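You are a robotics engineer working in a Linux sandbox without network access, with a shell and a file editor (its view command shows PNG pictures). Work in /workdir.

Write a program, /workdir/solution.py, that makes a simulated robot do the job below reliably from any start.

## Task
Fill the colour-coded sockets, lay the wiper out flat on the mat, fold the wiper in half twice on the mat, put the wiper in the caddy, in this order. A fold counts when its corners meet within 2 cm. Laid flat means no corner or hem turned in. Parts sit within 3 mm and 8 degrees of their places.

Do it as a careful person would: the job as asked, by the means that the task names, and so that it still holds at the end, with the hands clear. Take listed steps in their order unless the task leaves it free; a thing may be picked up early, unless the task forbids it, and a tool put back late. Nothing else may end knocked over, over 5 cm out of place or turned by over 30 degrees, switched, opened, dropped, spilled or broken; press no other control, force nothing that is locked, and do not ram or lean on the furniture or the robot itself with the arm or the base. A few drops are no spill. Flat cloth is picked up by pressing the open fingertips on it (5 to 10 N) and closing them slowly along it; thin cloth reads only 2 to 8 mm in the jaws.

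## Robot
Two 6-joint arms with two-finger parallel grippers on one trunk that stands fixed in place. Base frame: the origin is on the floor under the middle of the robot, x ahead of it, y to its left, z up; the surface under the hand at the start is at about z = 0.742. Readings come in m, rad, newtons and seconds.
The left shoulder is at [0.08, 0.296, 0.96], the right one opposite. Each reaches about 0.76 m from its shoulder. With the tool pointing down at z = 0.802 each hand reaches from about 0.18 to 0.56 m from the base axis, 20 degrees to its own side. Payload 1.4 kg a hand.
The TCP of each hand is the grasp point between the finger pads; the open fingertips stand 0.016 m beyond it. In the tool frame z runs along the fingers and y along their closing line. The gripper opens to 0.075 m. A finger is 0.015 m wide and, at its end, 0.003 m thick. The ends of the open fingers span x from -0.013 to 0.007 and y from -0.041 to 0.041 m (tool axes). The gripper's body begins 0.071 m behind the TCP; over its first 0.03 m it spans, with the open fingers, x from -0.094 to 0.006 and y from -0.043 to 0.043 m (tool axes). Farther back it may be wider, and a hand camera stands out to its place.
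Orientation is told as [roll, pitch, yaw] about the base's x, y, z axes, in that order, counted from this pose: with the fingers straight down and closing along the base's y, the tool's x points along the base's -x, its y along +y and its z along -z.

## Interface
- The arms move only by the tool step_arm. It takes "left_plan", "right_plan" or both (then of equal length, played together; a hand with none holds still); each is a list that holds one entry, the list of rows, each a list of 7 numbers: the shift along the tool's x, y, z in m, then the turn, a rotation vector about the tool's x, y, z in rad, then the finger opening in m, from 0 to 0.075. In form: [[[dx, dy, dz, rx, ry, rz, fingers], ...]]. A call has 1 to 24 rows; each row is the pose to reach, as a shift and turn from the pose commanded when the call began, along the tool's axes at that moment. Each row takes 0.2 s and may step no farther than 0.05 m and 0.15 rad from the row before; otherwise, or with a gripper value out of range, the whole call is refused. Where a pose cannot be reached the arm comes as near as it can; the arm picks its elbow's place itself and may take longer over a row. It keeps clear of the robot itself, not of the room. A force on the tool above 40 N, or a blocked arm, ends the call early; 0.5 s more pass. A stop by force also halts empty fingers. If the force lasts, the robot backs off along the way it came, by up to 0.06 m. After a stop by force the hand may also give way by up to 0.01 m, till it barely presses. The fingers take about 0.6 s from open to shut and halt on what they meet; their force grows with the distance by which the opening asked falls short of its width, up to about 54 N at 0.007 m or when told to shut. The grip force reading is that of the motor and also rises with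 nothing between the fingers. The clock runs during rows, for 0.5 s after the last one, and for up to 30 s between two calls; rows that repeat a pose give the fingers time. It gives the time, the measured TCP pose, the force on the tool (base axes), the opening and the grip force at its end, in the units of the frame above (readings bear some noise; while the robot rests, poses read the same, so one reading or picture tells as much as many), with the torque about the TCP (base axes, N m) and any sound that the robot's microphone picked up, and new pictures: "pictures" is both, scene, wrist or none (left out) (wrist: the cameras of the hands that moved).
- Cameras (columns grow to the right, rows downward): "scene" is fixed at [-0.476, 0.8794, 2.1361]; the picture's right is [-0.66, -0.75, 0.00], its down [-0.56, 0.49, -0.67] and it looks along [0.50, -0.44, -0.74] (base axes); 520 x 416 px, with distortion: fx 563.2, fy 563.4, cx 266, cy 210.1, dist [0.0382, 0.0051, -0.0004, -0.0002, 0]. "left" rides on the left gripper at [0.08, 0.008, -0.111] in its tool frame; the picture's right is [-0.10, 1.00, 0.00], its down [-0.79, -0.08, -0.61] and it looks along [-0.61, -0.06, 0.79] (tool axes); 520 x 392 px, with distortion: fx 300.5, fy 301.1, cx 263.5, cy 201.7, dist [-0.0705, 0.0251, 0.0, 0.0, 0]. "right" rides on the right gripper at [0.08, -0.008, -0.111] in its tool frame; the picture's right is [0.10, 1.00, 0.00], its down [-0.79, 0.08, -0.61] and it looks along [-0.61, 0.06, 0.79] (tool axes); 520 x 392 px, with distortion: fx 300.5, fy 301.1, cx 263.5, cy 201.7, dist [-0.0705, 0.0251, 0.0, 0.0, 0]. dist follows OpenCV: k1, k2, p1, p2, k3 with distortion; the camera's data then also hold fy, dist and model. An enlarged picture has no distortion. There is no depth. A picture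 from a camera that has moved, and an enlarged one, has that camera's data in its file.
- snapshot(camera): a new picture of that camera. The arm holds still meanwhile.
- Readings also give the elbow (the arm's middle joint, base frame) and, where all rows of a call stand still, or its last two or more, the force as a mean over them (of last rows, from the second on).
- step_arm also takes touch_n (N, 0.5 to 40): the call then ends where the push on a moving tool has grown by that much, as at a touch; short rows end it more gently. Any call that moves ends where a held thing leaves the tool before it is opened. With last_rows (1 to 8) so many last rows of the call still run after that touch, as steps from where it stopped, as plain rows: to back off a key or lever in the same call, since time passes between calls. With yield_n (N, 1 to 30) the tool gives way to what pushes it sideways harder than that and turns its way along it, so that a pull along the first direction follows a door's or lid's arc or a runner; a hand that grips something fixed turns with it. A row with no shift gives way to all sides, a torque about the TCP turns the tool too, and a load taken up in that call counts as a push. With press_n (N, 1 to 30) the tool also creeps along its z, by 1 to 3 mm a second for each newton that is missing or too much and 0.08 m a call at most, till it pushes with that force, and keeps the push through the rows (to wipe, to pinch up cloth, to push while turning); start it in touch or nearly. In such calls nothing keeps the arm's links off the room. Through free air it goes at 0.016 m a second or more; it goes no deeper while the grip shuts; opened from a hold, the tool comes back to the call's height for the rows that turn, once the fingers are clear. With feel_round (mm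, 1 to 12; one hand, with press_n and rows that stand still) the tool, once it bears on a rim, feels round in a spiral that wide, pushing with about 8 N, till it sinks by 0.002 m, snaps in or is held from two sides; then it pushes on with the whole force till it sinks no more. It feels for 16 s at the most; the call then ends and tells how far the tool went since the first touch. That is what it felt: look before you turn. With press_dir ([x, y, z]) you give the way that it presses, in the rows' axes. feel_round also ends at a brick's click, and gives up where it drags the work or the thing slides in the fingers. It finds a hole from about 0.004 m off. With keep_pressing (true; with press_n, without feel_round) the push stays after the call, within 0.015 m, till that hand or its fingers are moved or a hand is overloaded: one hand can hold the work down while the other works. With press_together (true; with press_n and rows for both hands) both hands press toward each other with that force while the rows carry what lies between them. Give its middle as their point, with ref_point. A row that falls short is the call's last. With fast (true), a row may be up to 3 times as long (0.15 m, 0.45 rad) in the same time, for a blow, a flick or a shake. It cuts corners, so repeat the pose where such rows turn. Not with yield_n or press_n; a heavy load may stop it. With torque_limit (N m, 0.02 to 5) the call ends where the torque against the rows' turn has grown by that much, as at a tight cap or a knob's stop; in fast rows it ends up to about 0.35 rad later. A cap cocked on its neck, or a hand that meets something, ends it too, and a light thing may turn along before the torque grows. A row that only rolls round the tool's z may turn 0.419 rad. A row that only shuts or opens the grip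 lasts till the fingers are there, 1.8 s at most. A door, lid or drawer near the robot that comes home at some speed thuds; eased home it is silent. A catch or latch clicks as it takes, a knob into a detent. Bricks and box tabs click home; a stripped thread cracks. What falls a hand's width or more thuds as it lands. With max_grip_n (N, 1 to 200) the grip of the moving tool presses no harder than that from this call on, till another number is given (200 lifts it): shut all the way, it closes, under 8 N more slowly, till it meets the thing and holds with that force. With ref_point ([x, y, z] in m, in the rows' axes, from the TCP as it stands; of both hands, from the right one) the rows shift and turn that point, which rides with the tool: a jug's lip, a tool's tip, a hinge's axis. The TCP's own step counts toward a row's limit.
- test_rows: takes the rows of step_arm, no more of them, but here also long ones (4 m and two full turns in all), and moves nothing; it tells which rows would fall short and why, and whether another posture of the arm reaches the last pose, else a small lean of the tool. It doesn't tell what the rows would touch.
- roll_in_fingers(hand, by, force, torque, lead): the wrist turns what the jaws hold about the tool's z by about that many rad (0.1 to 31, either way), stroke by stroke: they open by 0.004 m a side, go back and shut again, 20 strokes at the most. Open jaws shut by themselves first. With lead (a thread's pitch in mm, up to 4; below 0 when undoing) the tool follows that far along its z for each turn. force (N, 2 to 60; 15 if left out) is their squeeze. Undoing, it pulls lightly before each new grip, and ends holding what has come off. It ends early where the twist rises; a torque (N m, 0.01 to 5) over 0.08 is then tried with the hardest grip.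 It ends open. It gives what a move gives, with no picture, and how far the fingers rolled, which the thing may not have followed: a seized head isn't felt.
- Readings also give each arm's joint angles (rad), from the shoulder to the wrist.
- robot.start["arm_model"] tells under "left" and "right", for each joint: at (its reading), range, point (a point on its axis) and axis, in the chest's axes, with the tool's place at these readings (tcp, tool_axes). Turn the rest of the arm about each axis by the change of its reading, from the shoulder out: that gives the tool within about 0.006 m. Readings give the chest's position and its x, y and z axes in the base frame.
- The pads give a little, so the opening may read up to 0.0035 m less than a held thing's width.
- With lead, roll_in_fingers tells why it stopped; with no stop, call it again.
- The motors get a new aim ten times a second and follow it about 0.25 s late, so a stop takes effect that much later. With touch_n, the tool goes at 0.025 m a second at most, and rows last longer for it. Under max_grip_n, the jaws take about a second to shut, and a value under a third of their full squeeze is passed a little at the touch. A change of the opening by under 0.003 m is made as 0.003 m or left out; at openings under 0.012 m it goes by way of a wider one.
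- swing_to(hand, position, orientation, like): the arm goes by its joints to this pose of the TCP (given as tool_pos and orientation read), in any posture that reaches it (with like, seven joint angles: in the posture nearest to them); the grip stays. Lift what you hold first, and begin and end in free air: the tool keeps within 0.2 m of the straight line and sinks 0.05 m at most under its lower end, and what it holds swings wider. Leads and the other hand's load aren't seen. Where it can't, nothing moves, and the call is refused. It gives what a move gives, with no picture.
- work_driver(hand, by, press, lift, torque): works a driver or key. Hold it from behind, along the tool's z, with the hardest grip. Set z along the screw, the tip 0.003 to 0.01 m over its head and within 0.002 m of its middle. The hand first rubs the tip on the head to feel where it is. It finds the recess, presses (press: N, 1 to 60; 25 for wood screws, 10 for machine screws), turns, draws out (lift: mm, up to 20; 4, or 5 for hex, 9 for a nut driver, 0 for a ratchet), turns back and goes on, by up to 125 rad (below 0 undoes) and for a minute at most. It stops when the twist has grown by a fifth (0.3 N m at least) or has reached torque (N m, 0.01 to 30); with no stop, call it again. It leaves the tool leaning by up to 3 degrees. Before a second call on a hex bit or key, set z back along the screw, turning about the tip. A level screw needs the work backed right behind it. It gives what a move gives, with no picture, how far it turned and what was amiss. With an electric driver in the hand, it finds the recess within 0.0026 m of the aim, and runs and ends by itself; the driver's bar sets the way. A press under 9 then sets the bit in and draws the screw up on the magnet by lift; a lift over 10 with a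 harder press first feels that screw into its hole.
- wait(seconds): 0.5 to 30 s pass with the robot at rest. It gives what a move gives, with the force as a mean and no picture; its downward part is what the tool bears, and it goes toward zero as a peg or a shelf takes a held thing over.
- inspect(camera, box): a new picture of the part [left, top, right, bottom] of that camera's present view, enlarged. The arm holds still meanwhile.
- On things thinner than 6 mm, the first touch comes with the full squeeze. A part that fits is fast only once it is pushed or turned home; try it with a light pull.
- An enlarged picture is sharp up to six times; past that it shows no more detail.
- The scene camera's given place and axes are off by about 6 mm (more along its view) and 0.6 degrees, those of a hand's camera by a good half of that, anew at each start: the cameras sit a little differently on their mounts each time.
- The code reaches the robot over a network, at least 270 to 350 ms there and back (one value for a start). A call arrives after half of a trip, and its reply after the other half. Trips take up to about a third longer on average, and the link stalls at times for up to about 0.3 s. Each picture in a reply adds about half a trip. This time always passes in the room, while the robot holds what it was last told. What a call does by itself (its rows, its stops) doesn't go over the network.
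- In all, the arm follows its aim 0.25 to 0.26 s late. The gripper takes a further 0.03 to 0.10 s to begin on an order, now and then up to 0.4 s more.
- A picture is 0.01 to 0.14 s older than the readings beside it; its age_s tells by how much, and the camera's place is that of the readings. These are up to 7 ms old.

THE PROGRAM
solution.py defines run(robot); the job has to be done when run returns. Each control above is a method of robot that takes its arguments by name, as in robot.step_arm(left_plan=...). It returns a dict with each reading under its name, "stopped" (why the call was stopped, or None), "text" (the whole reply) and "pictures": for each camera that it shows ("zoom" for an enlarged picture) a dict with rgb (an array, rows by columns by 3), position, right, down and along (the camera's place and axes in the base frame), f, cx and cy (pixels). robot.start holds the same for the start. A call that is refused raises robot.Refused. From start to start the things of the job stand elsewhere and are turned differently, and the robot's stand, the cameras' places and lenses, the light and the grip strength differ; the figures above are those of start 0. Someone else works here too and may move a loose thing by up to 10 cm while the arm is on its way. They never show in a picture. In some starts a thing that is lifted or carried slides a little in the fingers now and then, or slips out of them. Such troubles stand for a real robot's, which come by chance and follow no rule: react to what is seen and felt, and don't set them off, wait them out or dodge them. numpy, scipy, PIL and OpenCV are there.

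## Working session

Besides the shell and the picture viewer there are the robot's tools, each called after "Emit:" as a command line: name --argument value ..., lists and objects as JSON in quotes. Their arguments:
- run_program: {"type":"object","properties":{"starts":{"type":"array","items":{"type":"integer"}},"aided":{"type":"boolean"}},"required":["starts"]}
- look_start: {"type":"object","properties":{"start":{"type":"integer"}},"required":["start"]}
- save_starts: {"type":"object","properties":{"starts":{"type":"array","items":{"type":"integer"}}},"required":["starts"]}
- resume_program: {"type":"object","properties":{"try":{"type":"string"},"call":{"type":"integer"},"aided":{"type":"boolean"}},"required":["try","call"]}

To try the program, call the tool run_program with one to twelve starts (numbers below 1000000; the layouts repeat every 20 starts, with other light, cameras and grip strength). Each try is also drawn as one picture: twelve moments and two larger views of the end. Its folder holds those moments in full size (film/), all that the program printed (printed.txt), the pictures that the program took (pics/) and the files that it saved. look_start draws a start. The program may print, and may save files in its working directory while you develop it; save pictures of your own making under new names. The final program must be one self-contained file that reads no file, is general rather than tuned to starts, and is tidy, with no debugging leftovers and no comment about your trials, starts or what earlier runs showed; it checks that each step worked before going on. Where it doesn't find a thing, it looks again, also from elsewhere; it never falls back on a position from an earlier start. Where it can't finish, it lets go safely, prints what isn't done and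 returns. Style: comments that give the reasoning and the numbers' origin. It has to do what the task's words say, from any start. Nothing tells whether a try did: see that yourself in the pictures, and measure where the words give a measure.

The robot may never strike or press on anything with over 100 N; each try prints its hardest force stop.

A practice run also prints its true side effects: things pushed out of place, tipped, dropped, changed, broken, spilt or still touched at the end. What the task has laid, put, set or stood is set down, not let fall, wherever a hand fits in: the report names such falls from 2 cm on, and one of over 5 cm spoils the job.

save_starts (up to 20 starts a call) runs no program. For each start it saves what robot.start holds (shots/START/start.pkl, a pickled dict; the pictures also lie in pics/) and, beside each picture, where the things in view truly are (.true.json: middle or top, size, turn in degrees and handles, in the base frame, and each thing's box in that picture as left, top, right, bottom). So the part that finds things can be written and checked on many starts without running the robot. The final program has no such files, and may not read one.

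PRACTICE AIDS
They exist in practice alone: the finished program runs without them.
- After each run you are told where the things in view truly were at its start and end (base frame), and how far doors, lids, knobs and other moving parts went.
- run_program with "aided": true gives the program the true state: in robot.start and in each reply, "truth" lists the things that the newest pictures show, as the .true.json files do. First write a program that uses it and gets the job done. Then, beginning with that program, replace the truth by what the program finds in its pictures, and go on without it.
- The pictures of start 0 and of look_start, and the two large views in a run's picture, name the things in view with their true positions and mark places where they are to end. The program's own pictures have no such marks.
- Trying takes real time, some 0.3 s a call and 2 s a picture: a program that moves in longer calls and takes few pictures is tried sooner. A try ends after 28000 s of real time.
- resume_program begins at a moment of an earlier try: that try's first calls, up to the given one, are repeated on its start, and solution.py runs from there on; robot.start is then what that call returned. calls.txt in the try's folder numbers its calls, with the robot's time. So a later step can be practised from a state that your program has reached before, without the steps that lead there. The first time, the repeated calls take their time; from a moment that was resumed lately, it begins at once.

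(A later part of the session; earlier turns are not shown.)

```bash
cd /workdir && cat src/65_folding.py
```

```text
# ---------------------------------------------------------------------------------------------
# Steps 2 to 4: the wiper is laid out, folded twice and put away
# ---------------------------------------------------------------------------------------------

# Least widths in the fingers.  Empty they read 0; two layers of cloth read 2 mm, three 2.8 and four 3.8.
TWO_LAYERS, THREE_LAYERS, FOUR_LAYERS = 0.0012, 0.0024, 0.0035
OVER_RIM = STRIP_Z + 0.032      # held any lower, the drooping packet pushes the caddy along


def touching(xy, R):
    """Where the fingertips rest on cloth; a leaning tip meets it with its edge, 7 mm off its line."""
    return at(xy, MAT_Z + 0.001 + 0.007 * abs(R[2, 0]))


def facing_in(ahead, side, lean=0.0):
    """Axes of a hand that faces the other one and closes along `ahead`; leaning that way, it reaches farther.

    Tilted by 0.45, the two grippers' bodies stay 3 cm apart when their tips are 13 cm apart.
    """
    return turn(-lean * at(across(ahead), 0)) @ tool(angle_of(-side * across(ahead)), 0.45)


def polyline(corners, steps):
    """Rows along straight pieces between corners, no entry changing by more than its step."""
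    corners = np.array(corners, float)
    return [row for a, b in zip(corners, corners[1:])
            for row in np.linspace(a, b, int(np.max(np.abs(b - a) / steps)) + 2)[1:]]


class Folding:
    def __init__(self, rig, kitting):
        self.rig, self.kitting = rig, kitting
        self.near_edge, self.right_edge = rig.mat - MAT_HALF
        self.place = rig.mat + [-0.03, -0.33]       # where the wiper is expected
        self.ahead = np.array([1.0, 0.0])           # about the direction of its long side as it lay flat
        self.z = HEM_Z                              # the height of its outline
        self.smoothed = 0                           # the packet's hems have been flattened at so many corners
        self.askew = False                          # its top hem has been seen to fall short
        self.caddy_seen = False                     # since the packet was last moved toward it
        self.mishaps = 0                            # moves in a row that have gone wrong
        self.bad_pleats = 0                         # pinches that had to be let go again
        self.scoops = 0                             # grips that have missed some of the packet's layers
        self.nudges = 0                             # moves of the packet where it has caught on the caddy
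        self.short = np.inf                         # by how much its top hem fell short before the last pull

    # -- Looking

    def view(self, arm, target):
        """A picture with the target in the part of it that the fingers leave free; after a mishap, from elsewhere."""
        yaw, height = arm.outward(target) + (0, -0.3, 0.5)[self.mishaps % 3], 0.96 - 0.02 * (self.mishaps % 3)
        for tilt in np.arange(-0.1, 0.7, 0.1):
            R = tool(yaw, tilt)
            p = at(target + target - arm.camera_at(at(target, height), R).on_plane([260, 120], MAT_Z), height)
            while p[0] < 0.25:      # keeps the camera off the robot's own deck
                p[0] += 0.01
            if arm.ease(p, R) > 0.03:
                self.rig.fly({arm: (p, R, OPEN)}, hold=1)
                return [self.rig.look(arm)]
        return []

    def survey(self):
        """Finds the wiper, and looks from more places until its whole hem has been seen."""
        arm, z = self.rig.left if self.place[1] > self.rig.mat[1] + 0.06 else self.rig.right, self.z
        self.clear_for(arm)
        cameras = self.view(arm, self.place)
        search = [self.place + shift for shift in ([0, -0.2], [0.15, 0], [0, 0.2], [-0.15, 0])] + [self.rig.mat]
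        for _ in range(8):
            outline = Outline(cameras, self.place, z) if cameras else None
            if outline and outline.found:
                self.place = outline.centre
                if len(outline.unseen) < 4:
                    break
                # The next view is aimed where most of the hem is still hidden.
                target = outline.unseen[(dist(outline.unseen[:, None], outline.unseen) < 0.1).sum(1).argmax()]
            elif search:
                target = search.pop(0)
            cameras += self.view(arm, target)
        if not (outline and outline.found):
            raise Unfinished("the wiper is nowhere to be seen")
        self.ahead = outline.facing(self.ahead).ahead
        return outline

    def clear_for(self, arm):
        other = self.rig.right if arm is self.rig.left else self.rig.left
        if other.pose[0][1] * other.side < 0.4:
            park(self.rig, other)

    # -- Touching

    def hover(self, spots, opening, outline):
        """Goes above {arm: (place, axes)}, and checks from there that the wiper is still as the outline has it."""
        self.rig.fly({arm: (at(xy, MAT_Z + 0.06), R, opening) for arm, (xy, R) in spots.items()}, hold=1)
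        cameras = [self.rig.look(arm) for arm in spots]
        if not all(outline.agrees(camera) for camera in cameras):
            raise Unfinished("the wiper is no longer where it was")
        return cameras

    def press(self, spots, opening, force):
        """Sets open fingertips down at {arm: (place, axes)}; returns the places commanded."""
        self.rig.fly({arm: (touching(xy, R) + 0.012 * UP, R, opening) for arm, (xy, R) in spots.items()}, pace=0.015)
        aims = {arm: touching(xy + 0.7 * (xy - arm.pose[0][:2]), R) for arm, (xy, R) in spots.items()}
        self.go({arm: [(aims[arm], R, opening, force * share) for share in (0, 0.3, 0.6, 1, 1)]
                 for arm, (_, R) in spots.items()})
        return aims

    def go(self, paths):
        stopped = self.rig.follow(paths)
        if stopped:
            raise Unfinished(f"a move with the wiper was cut short: {stopped}")

    def close(self, paths):
        """Like go, for closing fingers: a pleat that buckles between them can pass for a lost hold and end the call."""
        for _ in range(4):
            if not self.rig.follow(paths):
                return
            gap = max(min(arm.width for arm in paths), 0)
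            paths = {arm: [row for row in path if row[2] <= gap] for arm, path in paths.items()}

    def pinch(self, spots, opening, force, sound, shift=(0, 0), spoilt=lambda: False):
        """Presses on the wiper and closes slowly along it, while the hands move by `shift`.

        If a hold isn't `sound`, or the pleat shows `spoilt` once the push is off, the fingers smooth it out again.
        """
        aims = self.press(spots, opening, force)

        def paths(rows, back=1.0):
            return {arm: [(aims[arm] + at(shift, 0) * (1 - back * gap / opening), R, gap, force * share)
                          for gap, share in rows] for arm, (_, R) in spots.items()}

        self.close(paths([(opening, 1)] + polyline([(opening, 1), (0, 1)], 0.0045) + [(0, 1)] * 3))
        if all([sound(arm) for arm in spots]):
            self.go(paths([(0, 0.5), (0, 0)]))
            if not spoilt():
                return
            self.go(paths([(0, 0.5), (0, 1)]))
        # Friction holds the hands back by 12 mm, and a finger that pushed the cloth that far would raise a ridge.
        self.rig.follow(paths(polyline([(0, 1), (opening, 1), (opening, 0)], [0.0045, 0.5]), back=1.7))
        self.bad_pleats += 1
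        raise Unfinished("the fingers didn't catch a clean pleat")

    def even_pleat(self, arm):
        """Whether the hem lies flat on both sides of the shut fingers; a fingertip can ruck up a second pleat."""
        p, R = arm.pose
        steps = plane_grid([0, 0.025], [0.04, 0.02], 0.001)
        red = red_on_plane([self.rig.look(arm)], at(p[:2] + steps @ unit(R[:2, [1, 0]].T), HEM_Z))[1]
        hem = (red * steps[..., 1]).max(1)[np.abs(steps[:, 0, 0]) > 0.012]
        return arm.width > TWO_LAYERS and np.ptp(hem) < 0.009

    def check_hold(self, arms):
        for arm in arms:
            if arm.width < TWO_LAYERS:
                raise Unfinished(f"the {arm.name} hand has no hold on the wiper")

    def rise(self, *arms):
        self.rig.withdraw(arms, 0.8, pace=0.015)

    def tilt_for(self, arm, spots, turns):
        """The yaws and the least tilt with which a hand follows these spots on the mat and turns."""
        yaws = turns + np.mean([arm.outward(xy) for xy in spots] - turns)
        some = np.linspace(0, len(spots) - 1, 4).astype(int)
        return yaws, max(arm.least_tilt([at(spots[i], MAT_Z), at(spots[i], MAT_Z + 0.06)], yaws[i]) for i in some)

    def rub(self, arm, way, opening):
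        """Sets open fingertips down, takes them through a list of (place, axes) pressing lightly, and lifts them."""
        self.press({arm: way[0]}, opening, 3)
        self.go({arm: [(touching(xy, R), R, opening, 3) for xy, R in way]})
        # Friction leaves the soft arm about 8 mm behind.
        xy, R = way[-1]
        beyond = touching(2 * xy - arm.pose[0][:2], R), R, opening, 3
        self.go({arm: [beyond, beyond, (touching(xy, R), R, opening, 0)]})
        self.rise(arm)

    def drag(self, arm, outline, spots, yaws, tilt, opening):
        """Slides the wiper under open fingertips, which go through the spots and yaws.

        They hold it better than the mat does, so it follows them like a card.
        """
        way = [(xy, tool(yaw, tilt)) for xy, yaw in zip(spots, yaws)]
        self.clear_for(arm)
        self.hover({arm: way[0]}, opening, outline)
        self.rub(arm, way, opening)
        self.place = spots[-1] + turned(outline.centre - spots[0], yaws[-1] - yaws[0])
        self.ahead = turned(outline.ahead, yaws[-1] - yaws[0])

    def slide(self, outline, offset, stations):
        """Slides the folded wiper, held at an offset from its centre, through (x, y, turn) stations."""
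        stations = [(*outline.centre, 0)] + stations
        rows = np.array(stations[:1] + polyline(stations, [0.015, 0.015, 0.08]))
        spots = rows[:, :2] + turned(offset, rows[:, 2])
        plans = {arm: self.tilt_for(arm, spots, rows[:, 2]) for arm in self.rig.arms}
        arm = min(plans, key=lambda arm: plans[arm][1] + 0.05 * arm.side)   # the right one is farther from the parts
        self.drag(arm, outline, spots, *plans[arm], OPEN)

    def tow(self, outline, goal, angle):
        """Draws the flat wiper to a goal and turns it by an angle.

        One layer buckles if it is pushed or twisted.  So it is held far to the front, at a spot
        behind which it swings by the angle of its own accord, as a trailer does.
        """
        holds = plane_grid([0, 0], outline.size / 2 - 0.026, 0.01).reshape(-1, 2) @ [outline.ahead, outline.left]
        travels = goal + turned(holds, angle) - outline.centre - holds
        shares = np.linspace(0, 1, int(dist(travels, 0).max() / 0.015) + 3)
        spots, turns = outline.centre + holds + shares[:, None, None] * travels, np.zeros((len(shares), len(holds)))
        for i in range(1, len(shares)):
            # 0.008 m2 stands for the wiper's size; it comes from summing the friction over its area.
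            levers = (across(turned(holds, turns[i - 1])) * travels).sum(1) * shares[1]
            turns[i] = turns[i - 1] + levers / (0.008 + dist(holds, 0) ** 2)
        # A pressing fingertip can catch on the mat's edge, so a hold ends before it would cross that.
        inside = (MAT_HALF - np.abs(spots - self.rig.mat)).min(-1)
        free = (inside * np.sign(inside[0]) > 0.019) & (spots[..., 0] > self.near_edge + 0.02)
        ends = np.cumprod(free & (dist(spots, self.rig.right.foot) < 0.61), 0).sum(0) - 1
        lead, length = (holds * unit(travels)).sum(1), dist(travels, 0) * shares[ends]
        cost = np.abs(angle - turns[ends, np.arange(len(ends))]) - 8 * lead * length + 20 * np.maximum(0.03 - lead, 0)
        usable = np.nonzero((ends > 0) & (length > 0.015))[0]
        for i in usable[np.argsort(cost[usable])][:60:3]:
            way = spots[:ends[i] + 1, i]
            yaws, tilt = self.tilt_for(self.rig.right, way, turns[:ends[i] + 1, i])
            if tilt < 0.7:
                return self.drag(self.rig.right, outline, way, yaws, tilt, 0.016)
        raise Unfinished("the wiper is out of reach")

    # -- Step 2: flat on the mat

    def lay_out(self, outline):
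        """One move toward the flat wiper's place on the mat; says whether it is there already.

        A hem that meets the mat's 2 mm step head on is turned under.  So one corner is lifted over
        the step, and the hem then climbs it slantwise, starting from that corner.
        """
        mat = self.rig.mat
        # At x = 0.48 both hands reach it well and have room to lay the first fold toward the robot.
        goal = np.array([np.clip(0.48, mat[0] - 0.04, mat[0] + 0.04), mat[1] - 0.03])
        # The left hand has the longer way to its hem, and is to get there with 2.5 cm to spare.
        R = facing_in(heading(0), 1)
        while goal[1] < mat[1] and self.rig.left.ease(at(goal + [0.022, 0.096], MAT_Z), R) < 0.03:
            goal[1] += 0.005
        angle, onto = angle_of(outline.ahead), outline.corners[[0, 3], 1] - self.right_edge
        if dist(outline.centre, goal) < 0.025 and abs(angle) < 0.15:
            return True
        # The far corner leads if it is the nearer to the mat, unless it would have to be lifted out of reach.
        end = 1 if angle > 0 and (onto[1] > 0.004 or mat[0] < 0.5) else -1

        def slanted(least, x, pick, depth):
            """Tows until the hem slants by `least`, with the corner that `pick` picks so deep on the mat."""
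            slant = end * max(end * angle, least) - angle
            offsets = turned(outline.corners - outline.centre, slant)
            self.tow(outline, np.array([max(x, self.near_edge + 0.02 - offsets[:, 0].min()),
                                        self.right_edge + depth - pick(offsets[[0, 3], 1])]), slant)

        # Drawn by its near corner, the wiper swings toward the table's edge; by its far one, out of reach.
        x = self.near_edge + 0.21 if end > 0 else goal[0]
        if onto.min() > 0.01:
            self.tow(outline, goal, -angle)
        elif onto.max() > 0.06:         # there is room for the fingers on the mat
            slanted(max(abs(angle), 0.3) + 0.1, outline.centre[0], min, 0.04)
        elif onto.max() > 0.004:
            slanted(0.3, outline.centre[0], max, 0.095)
        elif onto.max() < -0.06 or end * angle < 0.05 or end * (outline.centre[0] - x) > 0.04:
            slanted(0.15, x, max, -0.025)
        else:
            self.lift_corner(outline, end, 0.07 - onto.max())
        return False

    def stretch(self, outline):
        """Draws a pleat out of the unfolded wiper, by one end of the side that has lost most length."""
        arm, ends, options = self.rig.right, np.roll(outline.corners, -1, 0), []
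        lost = WIPER[[1, 0, 1, 0]] - dist(outline.corners, ends)
        a, b = outline.corners[lost.argmax()], ends[lost.argmax()]
< truncated lines 272-380 >
... arm, xy in zip(rig.arms, far)])
        end_left = unit(far[0] - far[1])
        ahead = -across(end_left)
        end = far.mean(0) - opening * ahead
        swing(shares[11:], end, end_left, self.lean_for(hands(end, end_left), ahead, 0.012))

        # The hem stands up between the fingers.  The near one stays in front of it while they open, and
        # then passes on above it, so that it springs out flat.
        lean = self.lean_for(hands(end + 0.036 * ahead, end_left), ahead, 0.04)
        for shift, height in (0.002, 0.016), (0.013, 0.028):
            middle = at(end + shift * ahead, height) + 0.045 / 2 * at(np.cos(lean) * ahead, np.sin(lean))
            rig.fly(poses(middle[:2], end_left, middle[2], lean, 0.045), pace=0.005)
        rig.fly(poses(end, end_left, 0.13, lean, None))
        self.place, self.z, self.smoothed = end - 0.015 * ahead, PACKET_Z, 0

    def turn_packet(self, outline):
        """Turns the packet so that its last fold faces the tray; says whether it does already."""
        angle = wrap(self.kitting.caddy.yaw - angle_of(outline.ahead))
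        if abs(angle) < 0.3:
            return True
        self.slide(outline, np.zeros(2), [(*outline.centre, angle)])
        return False

    def pin(self, arm, side, spot, outline, tilt, stages):
        """Pins the packet with a hand's left (1) or right (-1) fingertip.

        Returns the path on which that one stays while the other goes through (opening, roll, force) stages.
        """
        yaw, (gap, roll, force) = angle_of(outline.ahead), stages[0]
        middle, R = spot - side * gap / 2 * outline.left, tool(yaw, tilt, roll)
        self.rig.fly({arm: (at(middle, MAT_Z + 0.035), R, gap)})
        tip = self.press({arm: (middle, R)}, gap, force)[arm] + side * gap / 2 * R[:, 1] + 0.0035 * UP
        rows = [(tool(yaw, tilt, roll), gap, force) for gap, roll, force in polyline(stages, [0.004, 0.05, 1.5])]
        return {arm: [(tip - side * gap / 2 * R[:, 1], R, gap, force) for R, gap, force in rows]}

    def flatten_hem(self, outline, end):
        """Takes out what the pinch leaves in the upper layers at the near (-1) or far (1) corner.

        A ruck is brushed out to the hem.  A kink 15 mm from the hem, pressed flat, springs back to 45 degrees, so
        it is bent the other way: one fingertip holds the hem down and draws it toward the other, raising an arch.
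        """
        rig, arm, left, yaw = self.rig, self.rig.right, outline.left, angle_of(outline.ahead)
        hem = outline.corners[1 + (end > 0)] - 0.016 * end * outline.ahead
        tilt = max(arm.least_tilt([at(hem + inset * left, MAT_Z + z) for z in (0, 0.06)], yaw, roll=roll)
                   for inset, roll in ((0.07, -0.15), (0.03, 0)))

        def stroke(spot, *stages):
            self.go(self.pin(arm, 1, spot, outline, tilt, stages))
            rig.withdraw([arm], MAT_Z + 0.035, pace=0.015)

        self.clear_for(arm)
        self.hover({arm: (hem, tool(yaw, tilt))}, 0.012, outline)
        for _ in range(3):
            # These rolls keep the brushing finger 3 mm above the pinning one, just touching the top layer.
            stroke(hem + OPEN * left, (0.012, -0.15, 4), (0.03, -0.1, 4), (OPEN, -0.05, 4), (OPEN, -0.05, 4),
                   (OPEN, -0.05, 0))
            # The stroke can take the whole packet along by a centimetre, so its edge is measured again too.
            rig.fly({arm: (at(hem, MAT_Z + 0.06), tool(yaw, tilt), 0.012)}, hold=1)
            camera = rig.look(arm)
            hem = edge_seen(camera, hem, -left)
            top = top_hem_seen(camera, hem, left, 0.032)
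            if dist(top, hem) < 0.014:
                break
        stroke(top + 0.033 * left, (0.012, -0.15, 4), (0.034, -0.15, 4), (0.034, 0, 4), (0.034, 0, 4),
               (0.023, 0, 4), (0.023, 0, 4), (0.034, 0, 4), (0.034, 0, 0))
        self.rise(arm)

    # -- Step 4: into the caddy

    def tray_plan(self):
        """How far along the tray the packet is to lie, and the hand's tilts on the mat and in the tray.

        A tilted hand reaches farther, but its camera then hangs low over the parts in their sockets.
        """
        arm, caddy, things, options = self.rig.left, self.kitting.caddy, self.kitting.things(), []
        way = (-0.05, OVER_RIM), (0, STRIP_Z + 0.01), (0.04, TRAY_Z + 0.01), (0.07, TRAY_Z + 0.006)
        for along in np.arange(0.13, 0.195, 0.01):      # the packet then has a centimetre to spare at each end
            def tilt(aside, least):
                points = [at(caddy.place([along, aside]), z) for z in (TRAY_Z, OVER_RIM)]
                return arm.least_tilt(points, caddy.yaw, least)

            first = tilt(-0.135, 0)
            last = tilt(0.075, tilt(-0.05, max(first - 0.2, 0)))    # a greater change would twist the packet
            room = min(hand_room(at(caddy.place([along, aside]), z), tool(caddy.yaw, last), 0.03, things)
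                       for aside, z in way)
            options.append((min(room, 0.02) - 0.1 * first - 0.1 * abs(along - 0.15), along, first, last))
        return max(options)[1:]

    def line_up(self, outline):
        """Slides the packet abreast of the tray, with room for a leaning hand; says whether it is there already."""
        caddy = self.kitting.caddy
        goal, angle = caddy.place([self.tray_plan()[0], -0.355]), wrap(caddy.yaw - angle_of(outline.ahead))
        if np.all(np.abs(caddy.local(outline.centre) - caddy.local(goal)) < [0.015, 0.02]) and abs(angle) < 0.12:
            return True
        self.slide(outline, -0.025 * outline.ahead, [(*goal, angle)])
        return False

    def scoop(self, outline):
        """Takes the packet by its last fold.

        The fold is a loop whose tip stands 7 mm off the mat.  One finger slides under it like a
        spatula and the other comes down on it, so that no layer is shifted against another.
        """
        rig, arm, left, yaw = self.rig, self.rig.left, outline.left, angle_of(outline.ahead)
        fold = outline.corners[[0, 3]].mean(0) - 0.012 * (self.scoops % 2) * outline.ahead
        # Rolled by 0.9, the gripper's body just clears the mat.  For more reach it comes in slantwise, not
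        # tilted: a raised corner of the fingertip would dent the loop instead of passing under it.
        slant = arm.least_lean([at(fold - 0.035 * left, z) for z in (MAT_Z, OVER_RIM)],
                               lambda slant: tool(yaw + slant, 0, -0.9))
        R = tool(yaw + slant, 0, -0.9)
        self.clear_for(arm)
        camera, = self.hover({arm: (fold + 0.02 * left, R)}, 0.028, outline)
        edge = edge_seen(camera, fold, left)
        clearance = 0 if self.scoops else 0.001     # of the lower fingertip; pressed on the mat, it would dig in

        def pose(gap, under, lag):
            return touching(edge - under * left, R) + clearance * UP - gap / 2 * R[:, 1] + lag, R, gap

        lag = np.zeros(3)
        for height in (0.008, 0.001):
            rig.fly({arm: pose(0.028, -0.01, lag + height * UP)}, pace=0.012)
            lag += 0.7 * (pose(0.028, -0.01, height * UP)[0] - arm.pose[0])
        rows = polyline([(0.028, -0.01), (0.028, 0.018), (0, 0.026)], [0.0045, 0.004])
        self.close({arm: [pose(*row, lag) for row in rows + rows[-1:] * 3]})
        # Of a blunt loop the fingers may catch only the outer layer, which the carry then draws askew.  But
        # each grip shifts it a little too, so after two misses that has to do.
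        if arm.width < (THREE_LAYERS if self.scoops < 2 else TWO_LAYERS):
            self.scoops += 1
            self.go({arm: [pose(*row, lag) for row in rows[::-1]]})
            raise Unfinished("the fingers didn't catch all the wiper's layers")

    def put_away(self, outline):
        """Draws the packet by its last fold over the tray's rim, and lays it down inside."""
        rig, arm, caddy = self.rig, self.rig.left, self.kitting.caddy
        along, first, last = self.tray_plan()
        self.scoop(outline)

        def clear(p, R, gap):
            """The pose, raised until the hand keeps off the parts."""
            while hand_room(p, R, gap, self.kitting.things()) < 0.008:
                p = p + 0.002 * UP
            return p, R, gap

        def inside(aside, z, tilt):
            return at(caddy.place([along, aside]), z), tool(caddy.yaw, tilt)

        # From a thin hold, or a loop that was gripped before, the packet trails 1 to 2 cm farther behind.
        aside = 0.058 if arm.width > FOUR_LAYERS and not self.scoops else 0.07
        poses = [(at(arm.pose[0], MAT_Z + 0.008), arm.pose[1]), inside(-0.135, OVER_RIM, first),
                 inside(-0.05, OVER_RIM, last), inside(aside, TRAY_Z + 0.01, last)]
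        self.caddy_seen = False
        self.go({arm: [clear(*pose, 0) for pose in glide(poses, 0.012)]})
        self.check_hold([arm])
        # The inner finger stays where it is, and the outer one stops short of the wall.
        rig.move({arm: clear(*inside(aside + 0.008, TRAY_Z + 0.01, last), 0.02)}, pace=0.006, hold=2)
        self.rise(arm)
        self.place = caddy.place([along, 0])

    def settle(self, outline):
        """Slides a packet that lies across the rim on into the tray or, if it is mostly outside, back."""
        arm, caddy = self.rig.left, self.kitting.caddy
        self.nudges, self.short = self.nudges + 1, np.inf
        if self.nudges > 4:
            raise Unfinished("the wiper won't lie within the tray")
        along, first, last = self.tray_plan()
        here, aside = caddy.local(outline.centre)
        # It is held 4 cm off its middle, away from the rim, and no nearer to the parts than when it is put in.
        hold, goal, tilt = (0.04, 0.04, last) if aside > -0.1 else (-0.04, -0.25, first)
        rows = [(max(here, along), min(aside + hold, 0.06), 0),
                (along + max(along - here, 0), goal, wrap(caddy.yaw - angle_of(outline.ahead)))]
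        rows = np.array(rows[:1] + polyline(rows, [0.015, 0.015, 0.08]))
        spots, yaws = caddy.place(rows[:, :2]), caddy.yaw + rows[:, 2] - rows[-1, 2] / 2
        tilt = arm.least_tilt([at(xy, MAT_Z + z) for xy in spots[[0, -1]] for z in (0, 0.06)], caddy.yaw, tilt)
        self.drag(arm, outline, spots, yaws, tilt, 0.02)

    def even_up(self, outline):
        """Draws the top layers out to the hem if the carry has shifted them; says whether they are even already.

        The tray's floor, unlike the mat, holds the bottom layer better than the layers hold one another.  The
        fingers press on the packet's middle: near the open corner they would take the second layer along.
        """
        rig, arm, caddy, left = self.rig, self.rig.left, self.kitting.caddy, outline.left
        hem, yaw = outline.corners[2] - 0.025 * outline.ahead, angle_of(outline.ahead)
        points = [at(hem + inset * left, MAT_Z + z) for inset in (0, 0.06) for z in (0, 0.06)]
        rig.fly({arm: (at(hem, MAT_Z + 0.06), tool(yaw, arm.least_tilt(points, yaw)), 0.012)}, hold=1)
        camera = rig.look(arm)
        hem = edge_seen(camera, hem, -left)
        short = (top_hem_seen(camera, hem, left, 0.054) - hem) @ left
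        # The top corner stands about 13 mm high, which leaves 15 mm of the task's 2 cm.  Layers that lie askew
        # also leave a notch in the outline, where even ones leave 11 mm at most.
        self.askew = short > 0.015 or outline.flaw()[1].max() > 0.013
        # A step that a pull hardly changes lies between the two top layers; more pulls would draw both too far.
        if short < 0.008 or short > self.short - 0.004:
            return True
        here, aside = caddy.local(outline.centre)
        start = caddy.place([max(here, self.tray_plan()[0]), aside])       # no nearer to the parts than when put in
        end = start - (short + 0.004) * left      # the top layer lags the fingers by that much or more
        tilt = arm.least_tilt([at(xy, MAT_Z + z) for xy in (start, end) for z in (0, 0.06)], caddy.yaw)
        spots = np.array([start] + polyline([start, end], 0.006))
        self.drag(arm, outline, spots, np.full(len(spots), caddy.yaw), tilt, 0.012)
        self.short = short
        return False

    # -- The order of the work

    def recover(self):
        """After a mishap: lowers what is still held, lets go of it and gets the hands clear."""
        rig = self.rig
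        for arm in rig.arms:
            p, R = arm.pose
            if arm.gap < 0.005 and arm.width > 0.001:
                rig.move({arm: (at(p, min(p[2], self.kitting.floor_at(p) + 0.012)), R, 0)}, pace=0.012)
        rig.grip({arm: np.clip(arm.width, 0.03, OPEN) for arm in rig.arms}, rows=4)
        self.rise(*rig.arms)
        rig.withdraw(rig.arms, 0.87)

    def advance(self):
        """Looks how far the work has got, and makes the next move; says whether it is all done."""
        outline, caddy = self.survey(), self.kitting.caddy
        folds = outline.folds()
        ready = self.smoothed == 2
        if ready and not self.caddy_seen:
            self.kitting.run()      # makes sure of the parts again, and finds where the caddy now stands
            self.caddy_seen = True
        on_caddy = ready and caddy.within(CADDY_BOX, outline.corners).any()
        # A top hem that only touches the tray's wall shows up to 8 mm beyond it, because it stands high.
        if on_caddy and not caddy.within(TRAY_BOX, outline.corners, 0.012).all():
            self.settle(outline)
        elif on_caddy and not self.even_up(outline):
            return False
        elif folds is None and outline.area > 0.75 * WIPER.prod():
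            self.stretch(outline)
        elif folds is None:
            raise Unfinished("the wiper lies neither flat nor evenly folded")
        elif folds == 0:
            if self.lay_out(outline):
                self.fold_first(outline)
        elif folds == 1:
            if self.turn_strip(outline):
                self.fold_second(outline)
        elif on_caddy:
            return True
        elif not ready:
            if self.turn_packet(outline):
                self.flatten_hem(outline, (1, -1)[self.smoothed])
                self.smoothed += 1
        elif self.line_up(outline):
            self.put_away(outline)
        return False

    def run(self):
        """Lays the wiper out, folds it twice and puts it away; without mishaps that takes about 12 moves."""
        for _ in range(40):
            try:
                if self.mishaps:
                    self.recover()
                if self.advance():
                    break
                self.mishaps = 0
            except Unfinished as mishap:
                self.mishaps += 1
                if self.mishaps > 5:
                    raise
                print(f"trying again: {mishap}")
        else:
            raise Unfinished("the wiper's moves don't lead to the goal")
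        if self.askew:
            raise Unfinished("it is in the caddy, but its corners don't seem to meet within 2 cm")
```

```bash
cd /workdir && cat src/90_run.py && grep -n "def gape_seen" -A45 src/60_wiper.py && cat corners3.py && cat r3.py
```

```text
# ---------------------------------------------------------------------------------------------
# The job
# ---------------------------------------------------------------------------------------------

def run(robot):
    rig = Rig(robot)
    work = kitting = Kitting(rig)
    undone = "filling the sockets, and all that is to be done with the wiper"
    try:
        calibrate(rig)
        kitting.run()
        park(rig, rig.left)
        work, undone = Folding(rig, kitting), "getting the wiper, folded twice, into the caddy"
        work.run()
        print("done: the parts are in their sockets and the folded wiper is in the caddy")
    except Exception as reason:     # whatever has gone wrong, the hands must still let go and get clear
        print(f"not done: {undone} ({reason})")
        with suppress(Unfinished):
            work.recover()
    with suppress(Unfinished):
        park(rig, *rig.arms)
        if rig.scene.p[1] > 0:      # seen from the left, the parked hand would hide the finished caddy
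            rig.fly({rig.left: (np.array([0.3, 0.05, 0.96]), tool(0), OPEN)})
51:def gape_seen(camera, tips, ahead):
52-    """How wide a slanting view from the left shows the strip's open side gaping, 2 to 4 cm ahead of the fingers."""
53-    steps = plane_grid([0.03, 0.005], [0.01, 0.035], 0.0005)[:, ::-1]
54-    colours = camera.sample(smooth(camera.rgb, 0.5), at(tips[:2] + steps @ [ahead, across(ahead)], HEM_Z))
55-    hem = (tints(colours)[0] > 0.5).argmax(1)[:, None]
56-    inside = (np.arange(4, steps.shape[1]) - hem) * 0.0005
57-    # The lower layer lies in the upper one's shade, so the upper hem shows as a step up in brightness.
58-    rise = np.log((colours[:, 4:, 0] + 8) / (colours[:, :-4, 0] + 8))
59-    return np.median(np.where((rise > 0.15) & (inside < 0.03), inside, 0).max(1))
60-
61-
62-class Outline:
63-    """The wiper seen from above, and the four-sided figure that fits it best."""
64-
65-    def __init__(self, cameras, near, z=HEM_Z):
66-        grid = plane_grid(near, 0.4, 0.002)
67-        seen, red = red_on_plane(cameras, at(grid, z))
68-        pieces = ndimage.label(opened(red, 1))[0]
69-        largest = pieces == np.bincount(pieces.ravel(), minlength=2)[1:].argmax() + 1
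70-        # Highlights on ridges are too pale to count as red; the slits and holes that they leave are filled.
71-        cloth = ndimage.binary_fill_holes(ndimage.binary_closing(largest, disc(4)))
72-        self.z, self.area = z, cloth.sum() * 0.002 ** 2
73-        self.found = self.area > 0.004      # the red gauge shows a third of that at most
74-        if not self.found:
75-            return
76-        around = grown(cloth, 1) & ~cloth
77-        self.points, self.unseen = grid[cloth], grid[around & ~seen]
78-        self.hem = grid[around & seen | cloth & grown(around & seen, 1)]
79-
80-        box = cv2.boxPoints(cv2.minAreaRect(self.points.astype(np.float32))).astype(float)
81-        self.corners = box[np.argsort(np.arctan2(*(box - box.mean(0)).T[::-1]))]
82-        for scale in (0.008, 0.003):
83-            self.fit_sides(scale)
84-        self.centre = self.corners.mean(0)
85-
86-    def depths(self, points):
87-        """How far points lie inside each side."""
88-        inward = across(unit(np.roll(self.corners, -1, 0) - self.corners))
89-        return ((points[..., None, :] - self.corners) * inward).sum(-1)
90-
91-    def fit_sides(self, scale):
92-        depths, lines = self.depths(self.hem), []
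93-        for i, (a, b) in enumerate(zip(self.corners, np.roll(self.corners, -1, 0))):
94-            mine = depths.argmin(1) == i
95-            share, depth = (self.hem[mine] - a) @ (b - a) / dist(a, b) ** 2, depths[mine, i]
96-            ends = least_squares(lambda e: np.r_[e[0] + share * (e[1] - e[0]) - depth, 0.3 * e], [0, 0],
import numpy as np
C={136:[[0.629, 0.185, 0.755], [0.634, 0.216, 0.745], [0.634, 0.199, 0.745], [0.628, 0.177, 0.755]],
137:[[0.591, 0.21, 0.758], [0.593, 0.21, 0.745], [0.595, 0.21, 0.747], [0.592, 0.208, 0.757]],
138:[[0.693, 0.266, 0.756], [0.695, 0.262, 0.745], [0.697, 0.263, 0.746], [0.693, 0.262, 0.757]],
139:[[0.555, 0.224, 0.757], [0.55, 0.216, 0.745], [0.554, 0.217, 0.746], [0.553, 0.22, 0.757]],
140:[[0.556, 0.207, 0.755], [0.551, 0.206, 0.745], [0.555, 0.206, 0.746], [0.556, 0.203, 0.755]],
141:[[0.645, 0.153, 0.758], [0.645, 0.151, 0.745], [0.648, 0.151, 0.747], [0.645, 0.148, 0.759]],
142:[[0.65, 0.27, 0.755], [0.65, 0.268, 0.745], [0.653, 0.267, 0.747], [0.651, 0.266, 0.756]],
143:[[0.633, 0.152, 0.755], [0.632, 0.146, 0.745], [0.634, 0.144, 0.747], [0.633, 0.145, 0.756]],
144:[[0.631, 0.188, 0.761], [0.631, 0.181, 0.745], [0.633, 0.181, 0.747], [0.631, 0.18, 0.757]],
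145:[[0.641, 0.168, 0.759], [0.638, 0.159, 0.745], [0.641, 0.159, 0.747], [0.642, 0.163, 0.758]],
148:[[0.639, 0.168, 0.754], [0.632, 0.163, 0.745], [0.635, 0.164, 0.746], [0.636, 0.164, 0.758]],
152:[[0.585, 0.21, 0.758], [0.581, 0.204, 0.745], [0.584, 0.204, 0.747], [0.585, 0.206, 0.759]]}
for k,c in C.items():
    c=np.array(c)*1000; d=np.linalg.norm(c[:,None]-c,axis=-1); d2=np.linalg.norm((c[:,None]-c)[...,:2],axis=-1)
    print(k,'3D max %.1f  plan max %.1f'%(d.max(),d2.max()))
import numpy as np,pickle,json
from PIL import Image
from scipy.spatial.transform import Rotation
def run(robot):
    rows=pickle.load(open('/workdir/tmp/rows.pkl','rb')); ims=[]; A=('left','right')
    def M(r):
        T=np.eye(4); T[:3,:3]=Rotation.from_rotvec(r[3:6]).as_matrix(); T[:3,3]=r[:3]; return T
    cur={a:np.eye(4) for a in A}; P={}; base={a:np.eye(4) for a in A}
    for name in('close','unload','swing'):
        P[name]={a:[(base[a]@M(r),r[6]) for r in rows[name][a]] for a in A}; base={a:P[name][a][-1][0] for a in A}
    def go(path):
        K={}
        for a in A:
            K[a+'_plan']=[[[*map(float,(D:=np.linalg.inv(cur[a])@T)[:3,3]),*map(float,Rotation.from_matrix(D[:3,:3]).as_rotvec()),float(g)] for T,g in path[a]]]; cur[a]=path[a][-1][0]
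        o=robot.step_arm(**K,pictures='none'); print(o['stopped'],o['left_tool_pos'],o['left_finger_gap'],o['right_finger_gap'],end=' | ')
    def snap():
        ims.append(np.asarray(robot.snapshot(camera='left')['pictures']['left']['rgb'])[20:230,150:460])
    go(P['close']); go(P['unload']); snap()
    go({a:P['swing'][a][:2] for a in A}); snap()
    go({a:P['swing'][a][2:4] for a in A}); snap()
    go({a:P['swing'][a][2::-1]+P['unload'][a][::-1]+P['close'][a][-1:]*2 for a in A}); snap()
    path={}
    for a in A:
        s=rows['close'][a][-1,:3]; T0=P['close'][a][-1][0]; path[a]=[]
        for g in np.linspace(0,0.04,10)[1:]:
            T=T0.copy(); T[:3,3]-=1.7*s*g/0.04; path[a].append((T,g))
        for U,_ in P['unload'][a]+P['swing'][a][:3]:
            U=U.copy(); U[:3,3]-=1.7*s; path[a].append((U,0.04))
    go(path); snap(); robot.inspect(camera='scene',box=[0,0,520,416])
    Image.fromarray(np.hstack(ims)).save('steps.png')
```

```bash
cd /workdir && sed -n 268,384p src/65_folding.py
```

```text
        arm, ends, options = self.rig.right, np.roll(outline.corners, -1, 0), []
        lost = WIPER[[1, 0, 1, 0]] - dist(outline.corners, ends)
        a, b = outline.corners[lost.argmax()], ends[lost.argmax()]
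        for end, way in ((a, unit(a - b)), (b, unit(b - a))):
            spots = end + 0.03 * across(unit(b - a)) + np.linspace(-0.04, lost.max() - 0.02, 7)[:, None] * way
            yaws, tilt = self.tilt_for(arm, spots, np.zeros(len(spots)))
            inside = (MAT_HALF - np.abs(spots - self.rig.mat)).min(1)
            options.append((min((inside * np.sign(inside[0])).min(), 0.04) - 0.1 * tilt, spots, yaws, tilt))
        self.drag(arm, outline, *max(options, key=lambda option: option[0])[1:], 0.016)

    def lift_corner(self, outline, end, by):
        """Pinches up the near (-1) or far (1) left corner, and lays it down again farther to the left."""
        arm, left, yaw = self.rig.right, outline.left, angle_of(outline.ahead)
        corner, inset = outline.corners[3 * (end > 0)], 0.022 * end * outline.ahead + 0.027 * left
        swing = 2.5 * end * by      # rad a metre: see tow
        R = tool(yaw, max(arm.least_tilt([at(corner - inset + shift, MAT_Z + z) for z in (0, 0.06)], yaw + k * swing)
                          for shift, k in ((-0.02 * left, 0), ([0, by], 1))))
        camera, = self.hover({arm: (corner - inset, R)}, 0.04, outline)
        xy = corner_seen(camera, corner, unit(inset)) - inset
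        self.pinch({arm: (xy, R)}, 0.04, 7, lambda arm: arm.width > TWO_LAYERS, -0.02 * left)
        start = xy - 0.02 * left
        goal, R_goal = start + [0, by], turn(swing * UP) @ R
        rows = polyline([(*start, 0.004, 0), (*start, 0.024, 0), (*(goal - [0, 0.01]), 0.024, swing),
                         (*goal, 0.014, swing), (*goal, 0.004, swing)], [0.01, 0.01, 0.008, 0.1])
        self.go({arm: [(at(row, MAT_Z + row[2]), turn(row[3] * UP) @ R, 0) for row in rows]})
        # Opening under pressure, the outer finger draws the pleat out again; the hand moves on to take up slack.
        rows = polyline([(0, 0), (0, 5), (0.04, 5), (0.04, 0)], [0.004, 1.5])
        self.go({arm: [(touching(goal + gap / 2 * (turned(left, swing) + [0, 0.7]), R_goal), R_goal, gap, force)
                       for gap, force in rows]})
        self.rise(arm)
        self.place, self.ahead = outline.centre + [swing / 8, by / 2], turned(outline.ahead, swing)

    # -- Step 3: the folds

    def lean_for(self, spots, ahead, height):
        return max(arm.least_lean([at(xy, MAT_Z + height)], lambda lean: facing_in(ahead, arm.side, lean))
                   for arm, xy in spots.items())

    def fold_first(self, outline):
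        """Lifts the wiper by the middles of its long hems, so that the halves hang together, and lays it down."""
        rig, ahead = self.rig, outline.ahead
        # A hem that has rucked once tends to do so again, so the next pinch is farther from it, or lighter.
        inset, force = 0.025 + 0.006 * (self.bad_pleats % 2), 7 - 1.5 * (self.bad_pleats // 2 % 2)
        # The near half goes underneath and loses 2 to 8 mm on the way, most on the left; the holds make up for it.
        spots = {rig.left: outline.corners[[0, 3]].mean(0) - inset * outline.left + 0.0035 * ahead,
                 rig.right: outline.corners[[1, 2]].mean(0) + inset * outline.left + 0.001 * ahead}
        top = max(self.near_edge + 0.22 - outline.centre[0], 0.01)
        lean = self.lean_for({arm: xy + top * ahead for arm, xy in spots.items()}, ahead, 0.18)

        def holds(lean):
            return {arm: (xy, facing_in(ahead, arm.side, lean)) for arm, xy in spots.items()}

        self.hover(holds(self.lean_for(spots, ahead, 0.06)), 0.04, outline)
        self.pinch(holds(0), 0.04, force, self.even_pleat)
        # The halves hang 14 to 17 cm long.  Their hems are first brushed along the mat until they trail, and
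        # then kept taut on the way down; set down slack, the lower hem would be rolled under.
        way = [(0, 0.18), (0, 0.17), (0.07, 0.137), (0.12, 0.1), (0.165, 0.052), (0.19, 0.015), (0.21, 0.006)]
        rows = polyline([(0, 0.005, 0)] + [(top - back, height, lean * (1 - back / 0.21)) for back, height in way],
                        [0.011, 0.011, 0.1])
        self.go({arm: [(at(xy + shift * ahead, MAT_Z + height), facing_in(ahead, arm.side, lean), 0)
                       for shift, height, lean in rows] for arm, xy in spots.items()})
        self.check_hold(spots)
        rig.grip({arm: 0.04 for arm in spots}, rows=4)
        self.rise(*spots)
        self.place = outline.centre + (top - 0.135) * ahead

    def turn_strip(self, outline):
        """Slides the strip to where the second fold is made: pointing ahead, its open side to the left."""
        # Nearer than 0.26 the hands would meet the robot's deck; farther left, the parts in their sockets.
        goal = np.array([max(0.26, self.near_edge + 0.015) + WIPER[1] / 2, self.rig.mat[1]])
        angle = np.pi / 2 - angle_of(outline.ahead)
        if dist(outline.centre, goal) < 0.014 and abs(angle) < 0.1:
            return True
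        # While it turns, its corners are to stay on the mat.
        pivot = np.maximum(goal, self.rig.mat - MAT_HALF + 0.175)
        stations = [(*pivot, 0), (*pivot, angle)] if abs(angle) > 0.3 else []
        self.slide(outline, np.zeros(2), stations + [(*goal, angle)])
        return False

    def fold_second(self, outline):
        """Carries the strip's near end over onto its far end."""
        rig, ahead, left = self.rig, -outline.left, outline.ahead
        near, far = outline.corners[[3, 0]].mean(0), outline.corners[[2, 1]]
        opening = 0.04      # of the fingers; as much cloth goes into the pleat, and comes out of it again

        def hands(middle, left):
            return {arm: middle + arm.side * (outline.size[0] / 2 - 0.021) * left for arm in rig.arms}

        def poses(middle, left, height, lean, gap):
            return {arm: (at(xy, MAT_Z + height), facing_in(-across(left), arm.side, lean), gap)
                    for arm, xy in hands(middle, left).items()}

        def swing(shares, end, end_left, lean):
            """An arch 7.5 cm high, well within the 10 cm of cloth between the fingers and the fold."""
            path = [poses(start + k * (end - start), unit(left + k * (end_left - left)),
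                          0.006 + 0.008 * k + 0.15 * np.sqrt(k - k * k), lean * k, 0) for k in shares]
            self.go({arm: [row[arm] for row in path] for arm in rig.arms})
            self.check_hold(rig.arms)

        # The inner fingers pin the strip and the outer ones, from 5 mm beyond it, push its hem toward
        # them: so both layers buckle.
        start = near + (opening - 0.005) * ahead
        holds = {arm: (xy, facing_in(ahead, arm.side, 0.05))
                 for arm, xy in hands(start - opening / 2 * ahead, left).items()}
        self.hover(holds, opening, outline)
        self.pinch(holds, opening, 8, lambda arm: arm.width > THREE_LAYERS, opening / 2 * ahead)
        shares = (1 - np.cos(np.linspace(0, np.pi, 25)[1:])) / 2
        swing(shares[:11], far.mean(0) - opening * ahead, left, 0)

        # Pinching draws the far end a centimetre or two out of place, so it is measured again from half way.
        far = np.array([corner_seen(rig.look(arm), xy, unit(ahead + arm.side * left))
                        for arm, xy in zip(rig.arms, far)])
        end_left = unit(far[0] - far[1])
        ahead = -across(end_left)
        end = far.mean(0) - opening * ahead
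        swing(shares[11:], end, end_left, self.lean_for(hands(end, end_left), ahead, 0.012))
```

```bash
cd /workdir && sed -n 1,50p src/60_wiper.py && cat x23.py && diff <(cat src/*.py) tmp/final_v3.py
```

```text
# ---------------------------------------------------------------------------------------------
# The wiper, as the cameras show it
# ---------------------------------------------------------------------------------------------

WIPER = np.array([0.338, 0.278])        # its sides, measured in pictures
HEM_Z = MAT_Z + 0.002
PACKET_Z = MAT_Z + 0.005


def red_on_plane(cameras, points):
    """Which of the points the cameras see, and which of those as red."""
    seen = red = 0
    for camera in cameras:
        pixels = camera.pixel(points)
        # Glancing views blur the hem, so they count for less.
        weight = (sample(camera.clear, pixels) > 0.99) * (camera.p[2] - MAT_Z) / dist(points, camera.p) ** 3
        seen, red = seen + weight, red + weight * sample(colour_masks(camera.rgb)["red"], pixels)
    return seen > 0, red > 0.5 * seen


def corner_seen(camera, near, outward):
    """Where a picture shows a corner of the wiper that was within 4 cm of `near`."""
    grid = plane_grid(near, 0.05, 0.001)
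    points = grid[opened(red_on_plane([camera], at(grid, HEM_Z))[1], 1)]
    if len(points) < 30:
        raise Unfinished("the wiper's end has been drawn away")
    return points[np.argsort(points @ outward)[-10:]].mean(0) + 0.002 * outward


def edge_seen(camera, near, outward):
    """Where a picture from straight above shows an edge of the packet that was within 2 cm of `near`."""
    steps = plane_grid([0, 0], [0.025, 0.01], 0.0005)
    seen, red = red_on_plane([camera], at(near + steps @ [outward, across(outward)], PACKET_Z))
    if not 0.1 < red.mean() < 0.9 or seen.mean() < 0.95:
        raise Unfinished("the wiper's edge doesn't show")
    return near + 0.05 * (red.mean() - 0.5) * outward


def top_hem_seen(camera, near, inward, reach):
    """Where a picture from straight above shows the packet's top hem: at the innermost step from shade to red."""
    steps = plane_grid([reach / 2 - 0.007, 0], [reach / 2 + 0.007, 0.003], 0.0005)
    colours = camera.sample(camera.rgb, at(near + steps @ [inward, across(inward)], MAT_Z + 0.014)).mean(1)
    rise = np.log((colours[4:, 0] + 8) / (colours[:-4, 0] + 8)) * (tints(colours[4:])[0] > 0.25)
    # Within 2 mm, a wrinkle brightens the cloth by 0.08 at most, and a hem by 0.2 or more.
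    peaks = (rise > 0.15) & (rise == ndimage.maximum_filter1d(rise, 7))
    return near + max(steps[2:-2, 0, 0][peaks], default=0.0) * inward


import glob,json,numpy as np,sys
from PIL import Image
from lib import *
MP=np.array([0.08,0.008,-0.111])-TIP
MR=orthonormal(np.array([[-0.10,1,0],[-0.79,-0.08,-0.61],[-0.61,-0.06,0.79]]).T)
def cam(f,side=1):
    j=json.load(open(f[:-4]+'.json')); j['rgb']=np.asarray(Image.open(f).convert('RGB'))
    c=Camera(j); R=facing_in(heading(0),1,0.05); p=np.array([0,0,MAT_Z+0.007])
    if 'zoom' in f: pass
    return c.placed(p+R@MP,R@MR),p
def gape(f):
    c,p=cam(f); return gape_seen(c,p,heading(0))*1e3
if __name__=='__main__':
    for d,ks in (('195',(0,)),('196',(0,2)),('197',(0,2)),('198',(0,)),('199',(0,))):
        fs=sorted(f for f in glob.glob(f'runs/{d}_start136/pics/*.png') if not f.split('/')[-1].startswith('000'))
        print(d,[(fs[k].split('/')[-1],round(gape(fs[k]),1)) for k in ks])
    out=[]
    for d in sorted(glob.glob('runs/19[124]_*')+glob.glob('runs/188_*')):
        fs=sorted(glob.glob(d+'/pics/*.png'))
        P=[a for a,b in zip(fs,fs[1:]) if a.endswith('left.png') and b.endswith('right.png') and int(b.split('/')[-1][:3])==int(a.split('/')[-1][:3])+1]
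        out.append(round(gape(P[1]),1))
    print('single layer, first fold',out)
1521,1531d1520
< def gape_seen(camera, tips, ahead):
<     """How wide a slanting view from the left shows the strip's open side gaping, 2 to 4 cm ahead of the fingers."""
<     steps = plane_grid([0.03, 0.005], [0.01, 0.035], 0.0005)[:, ::-1]
<     colours = camera.sample(smooth(camera.rgb, 0.5), at(tips[:2] + steps @ [ahead, across(ahead)], HEM_Z))
<     hem = (tints(colours)[0] > 0.5).argmax(1)[:, None]
<     inside = (np.arange(4, steps.shape[1]) - hem) * 0.0005
<     # The lower layer lies in the upper one's shade, so the upper hem shows as a step up in brightness.
<     rise = np.log((colours[:, 4:, 0] + 8) / (colours[:, :-4, 0] + 8))
<     return np.median(np.where((rise > 0.15) & (inside < 0.03), inside, 0).max(1))
< 
< 
1726c1715
<     def pinch(self, spots, opening, force, sound, shift=(0, 0), spoilt=lambda: False):
---
>     def pinch(self, spots, opening, force, sound, shift=(0, 0)):
1729c1718
<         If a hold isn't `sound`, or the pleat shows `spoilt` once the push is off, the fingers smooth it out again.
---
>         Unless each hand's hold is then `sound`, the fingers smooth the cloth out again.
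1738,1746c1727,1732
<         if all([sound(arm) for arm in spots]):
<             self.go(paths([(0, 0.5), (0, 0)]))
<             if not spoilt():
<                 return
<             self.go(paths([(0, 0.5), (0, 1)]))
<         # Friction holds the hands back by 12 mm, and a finger that pushed the cloth that far would raise a ridge.
<         self.rig.follow(paths(polyline([(0, 1), (opening, 1), (opening, 0)], [0.0045, 0.5]), back=1.7))
<         self.bad_pleats += 1
<         raise Unfinished("the fingers didn't catch a clean pleat")
---
>         if not all([sound(arm) for arm in spots]):
>             # Friction holds the hands back by 12 mm, and a finger that pushed the cloth that far would raise a ridge.
>             self.rig.follow(paths(polyline([(0, 1), (opening, 1), (opening, 0)], [0.0045, 0.5]), back=1.7))
>             self.bad_pleats += 1
>             raise Unfinished("the fingers didn't catch a clean pleat")
>         self.go(paths([(0, 0.5), (0, 0)]))
```

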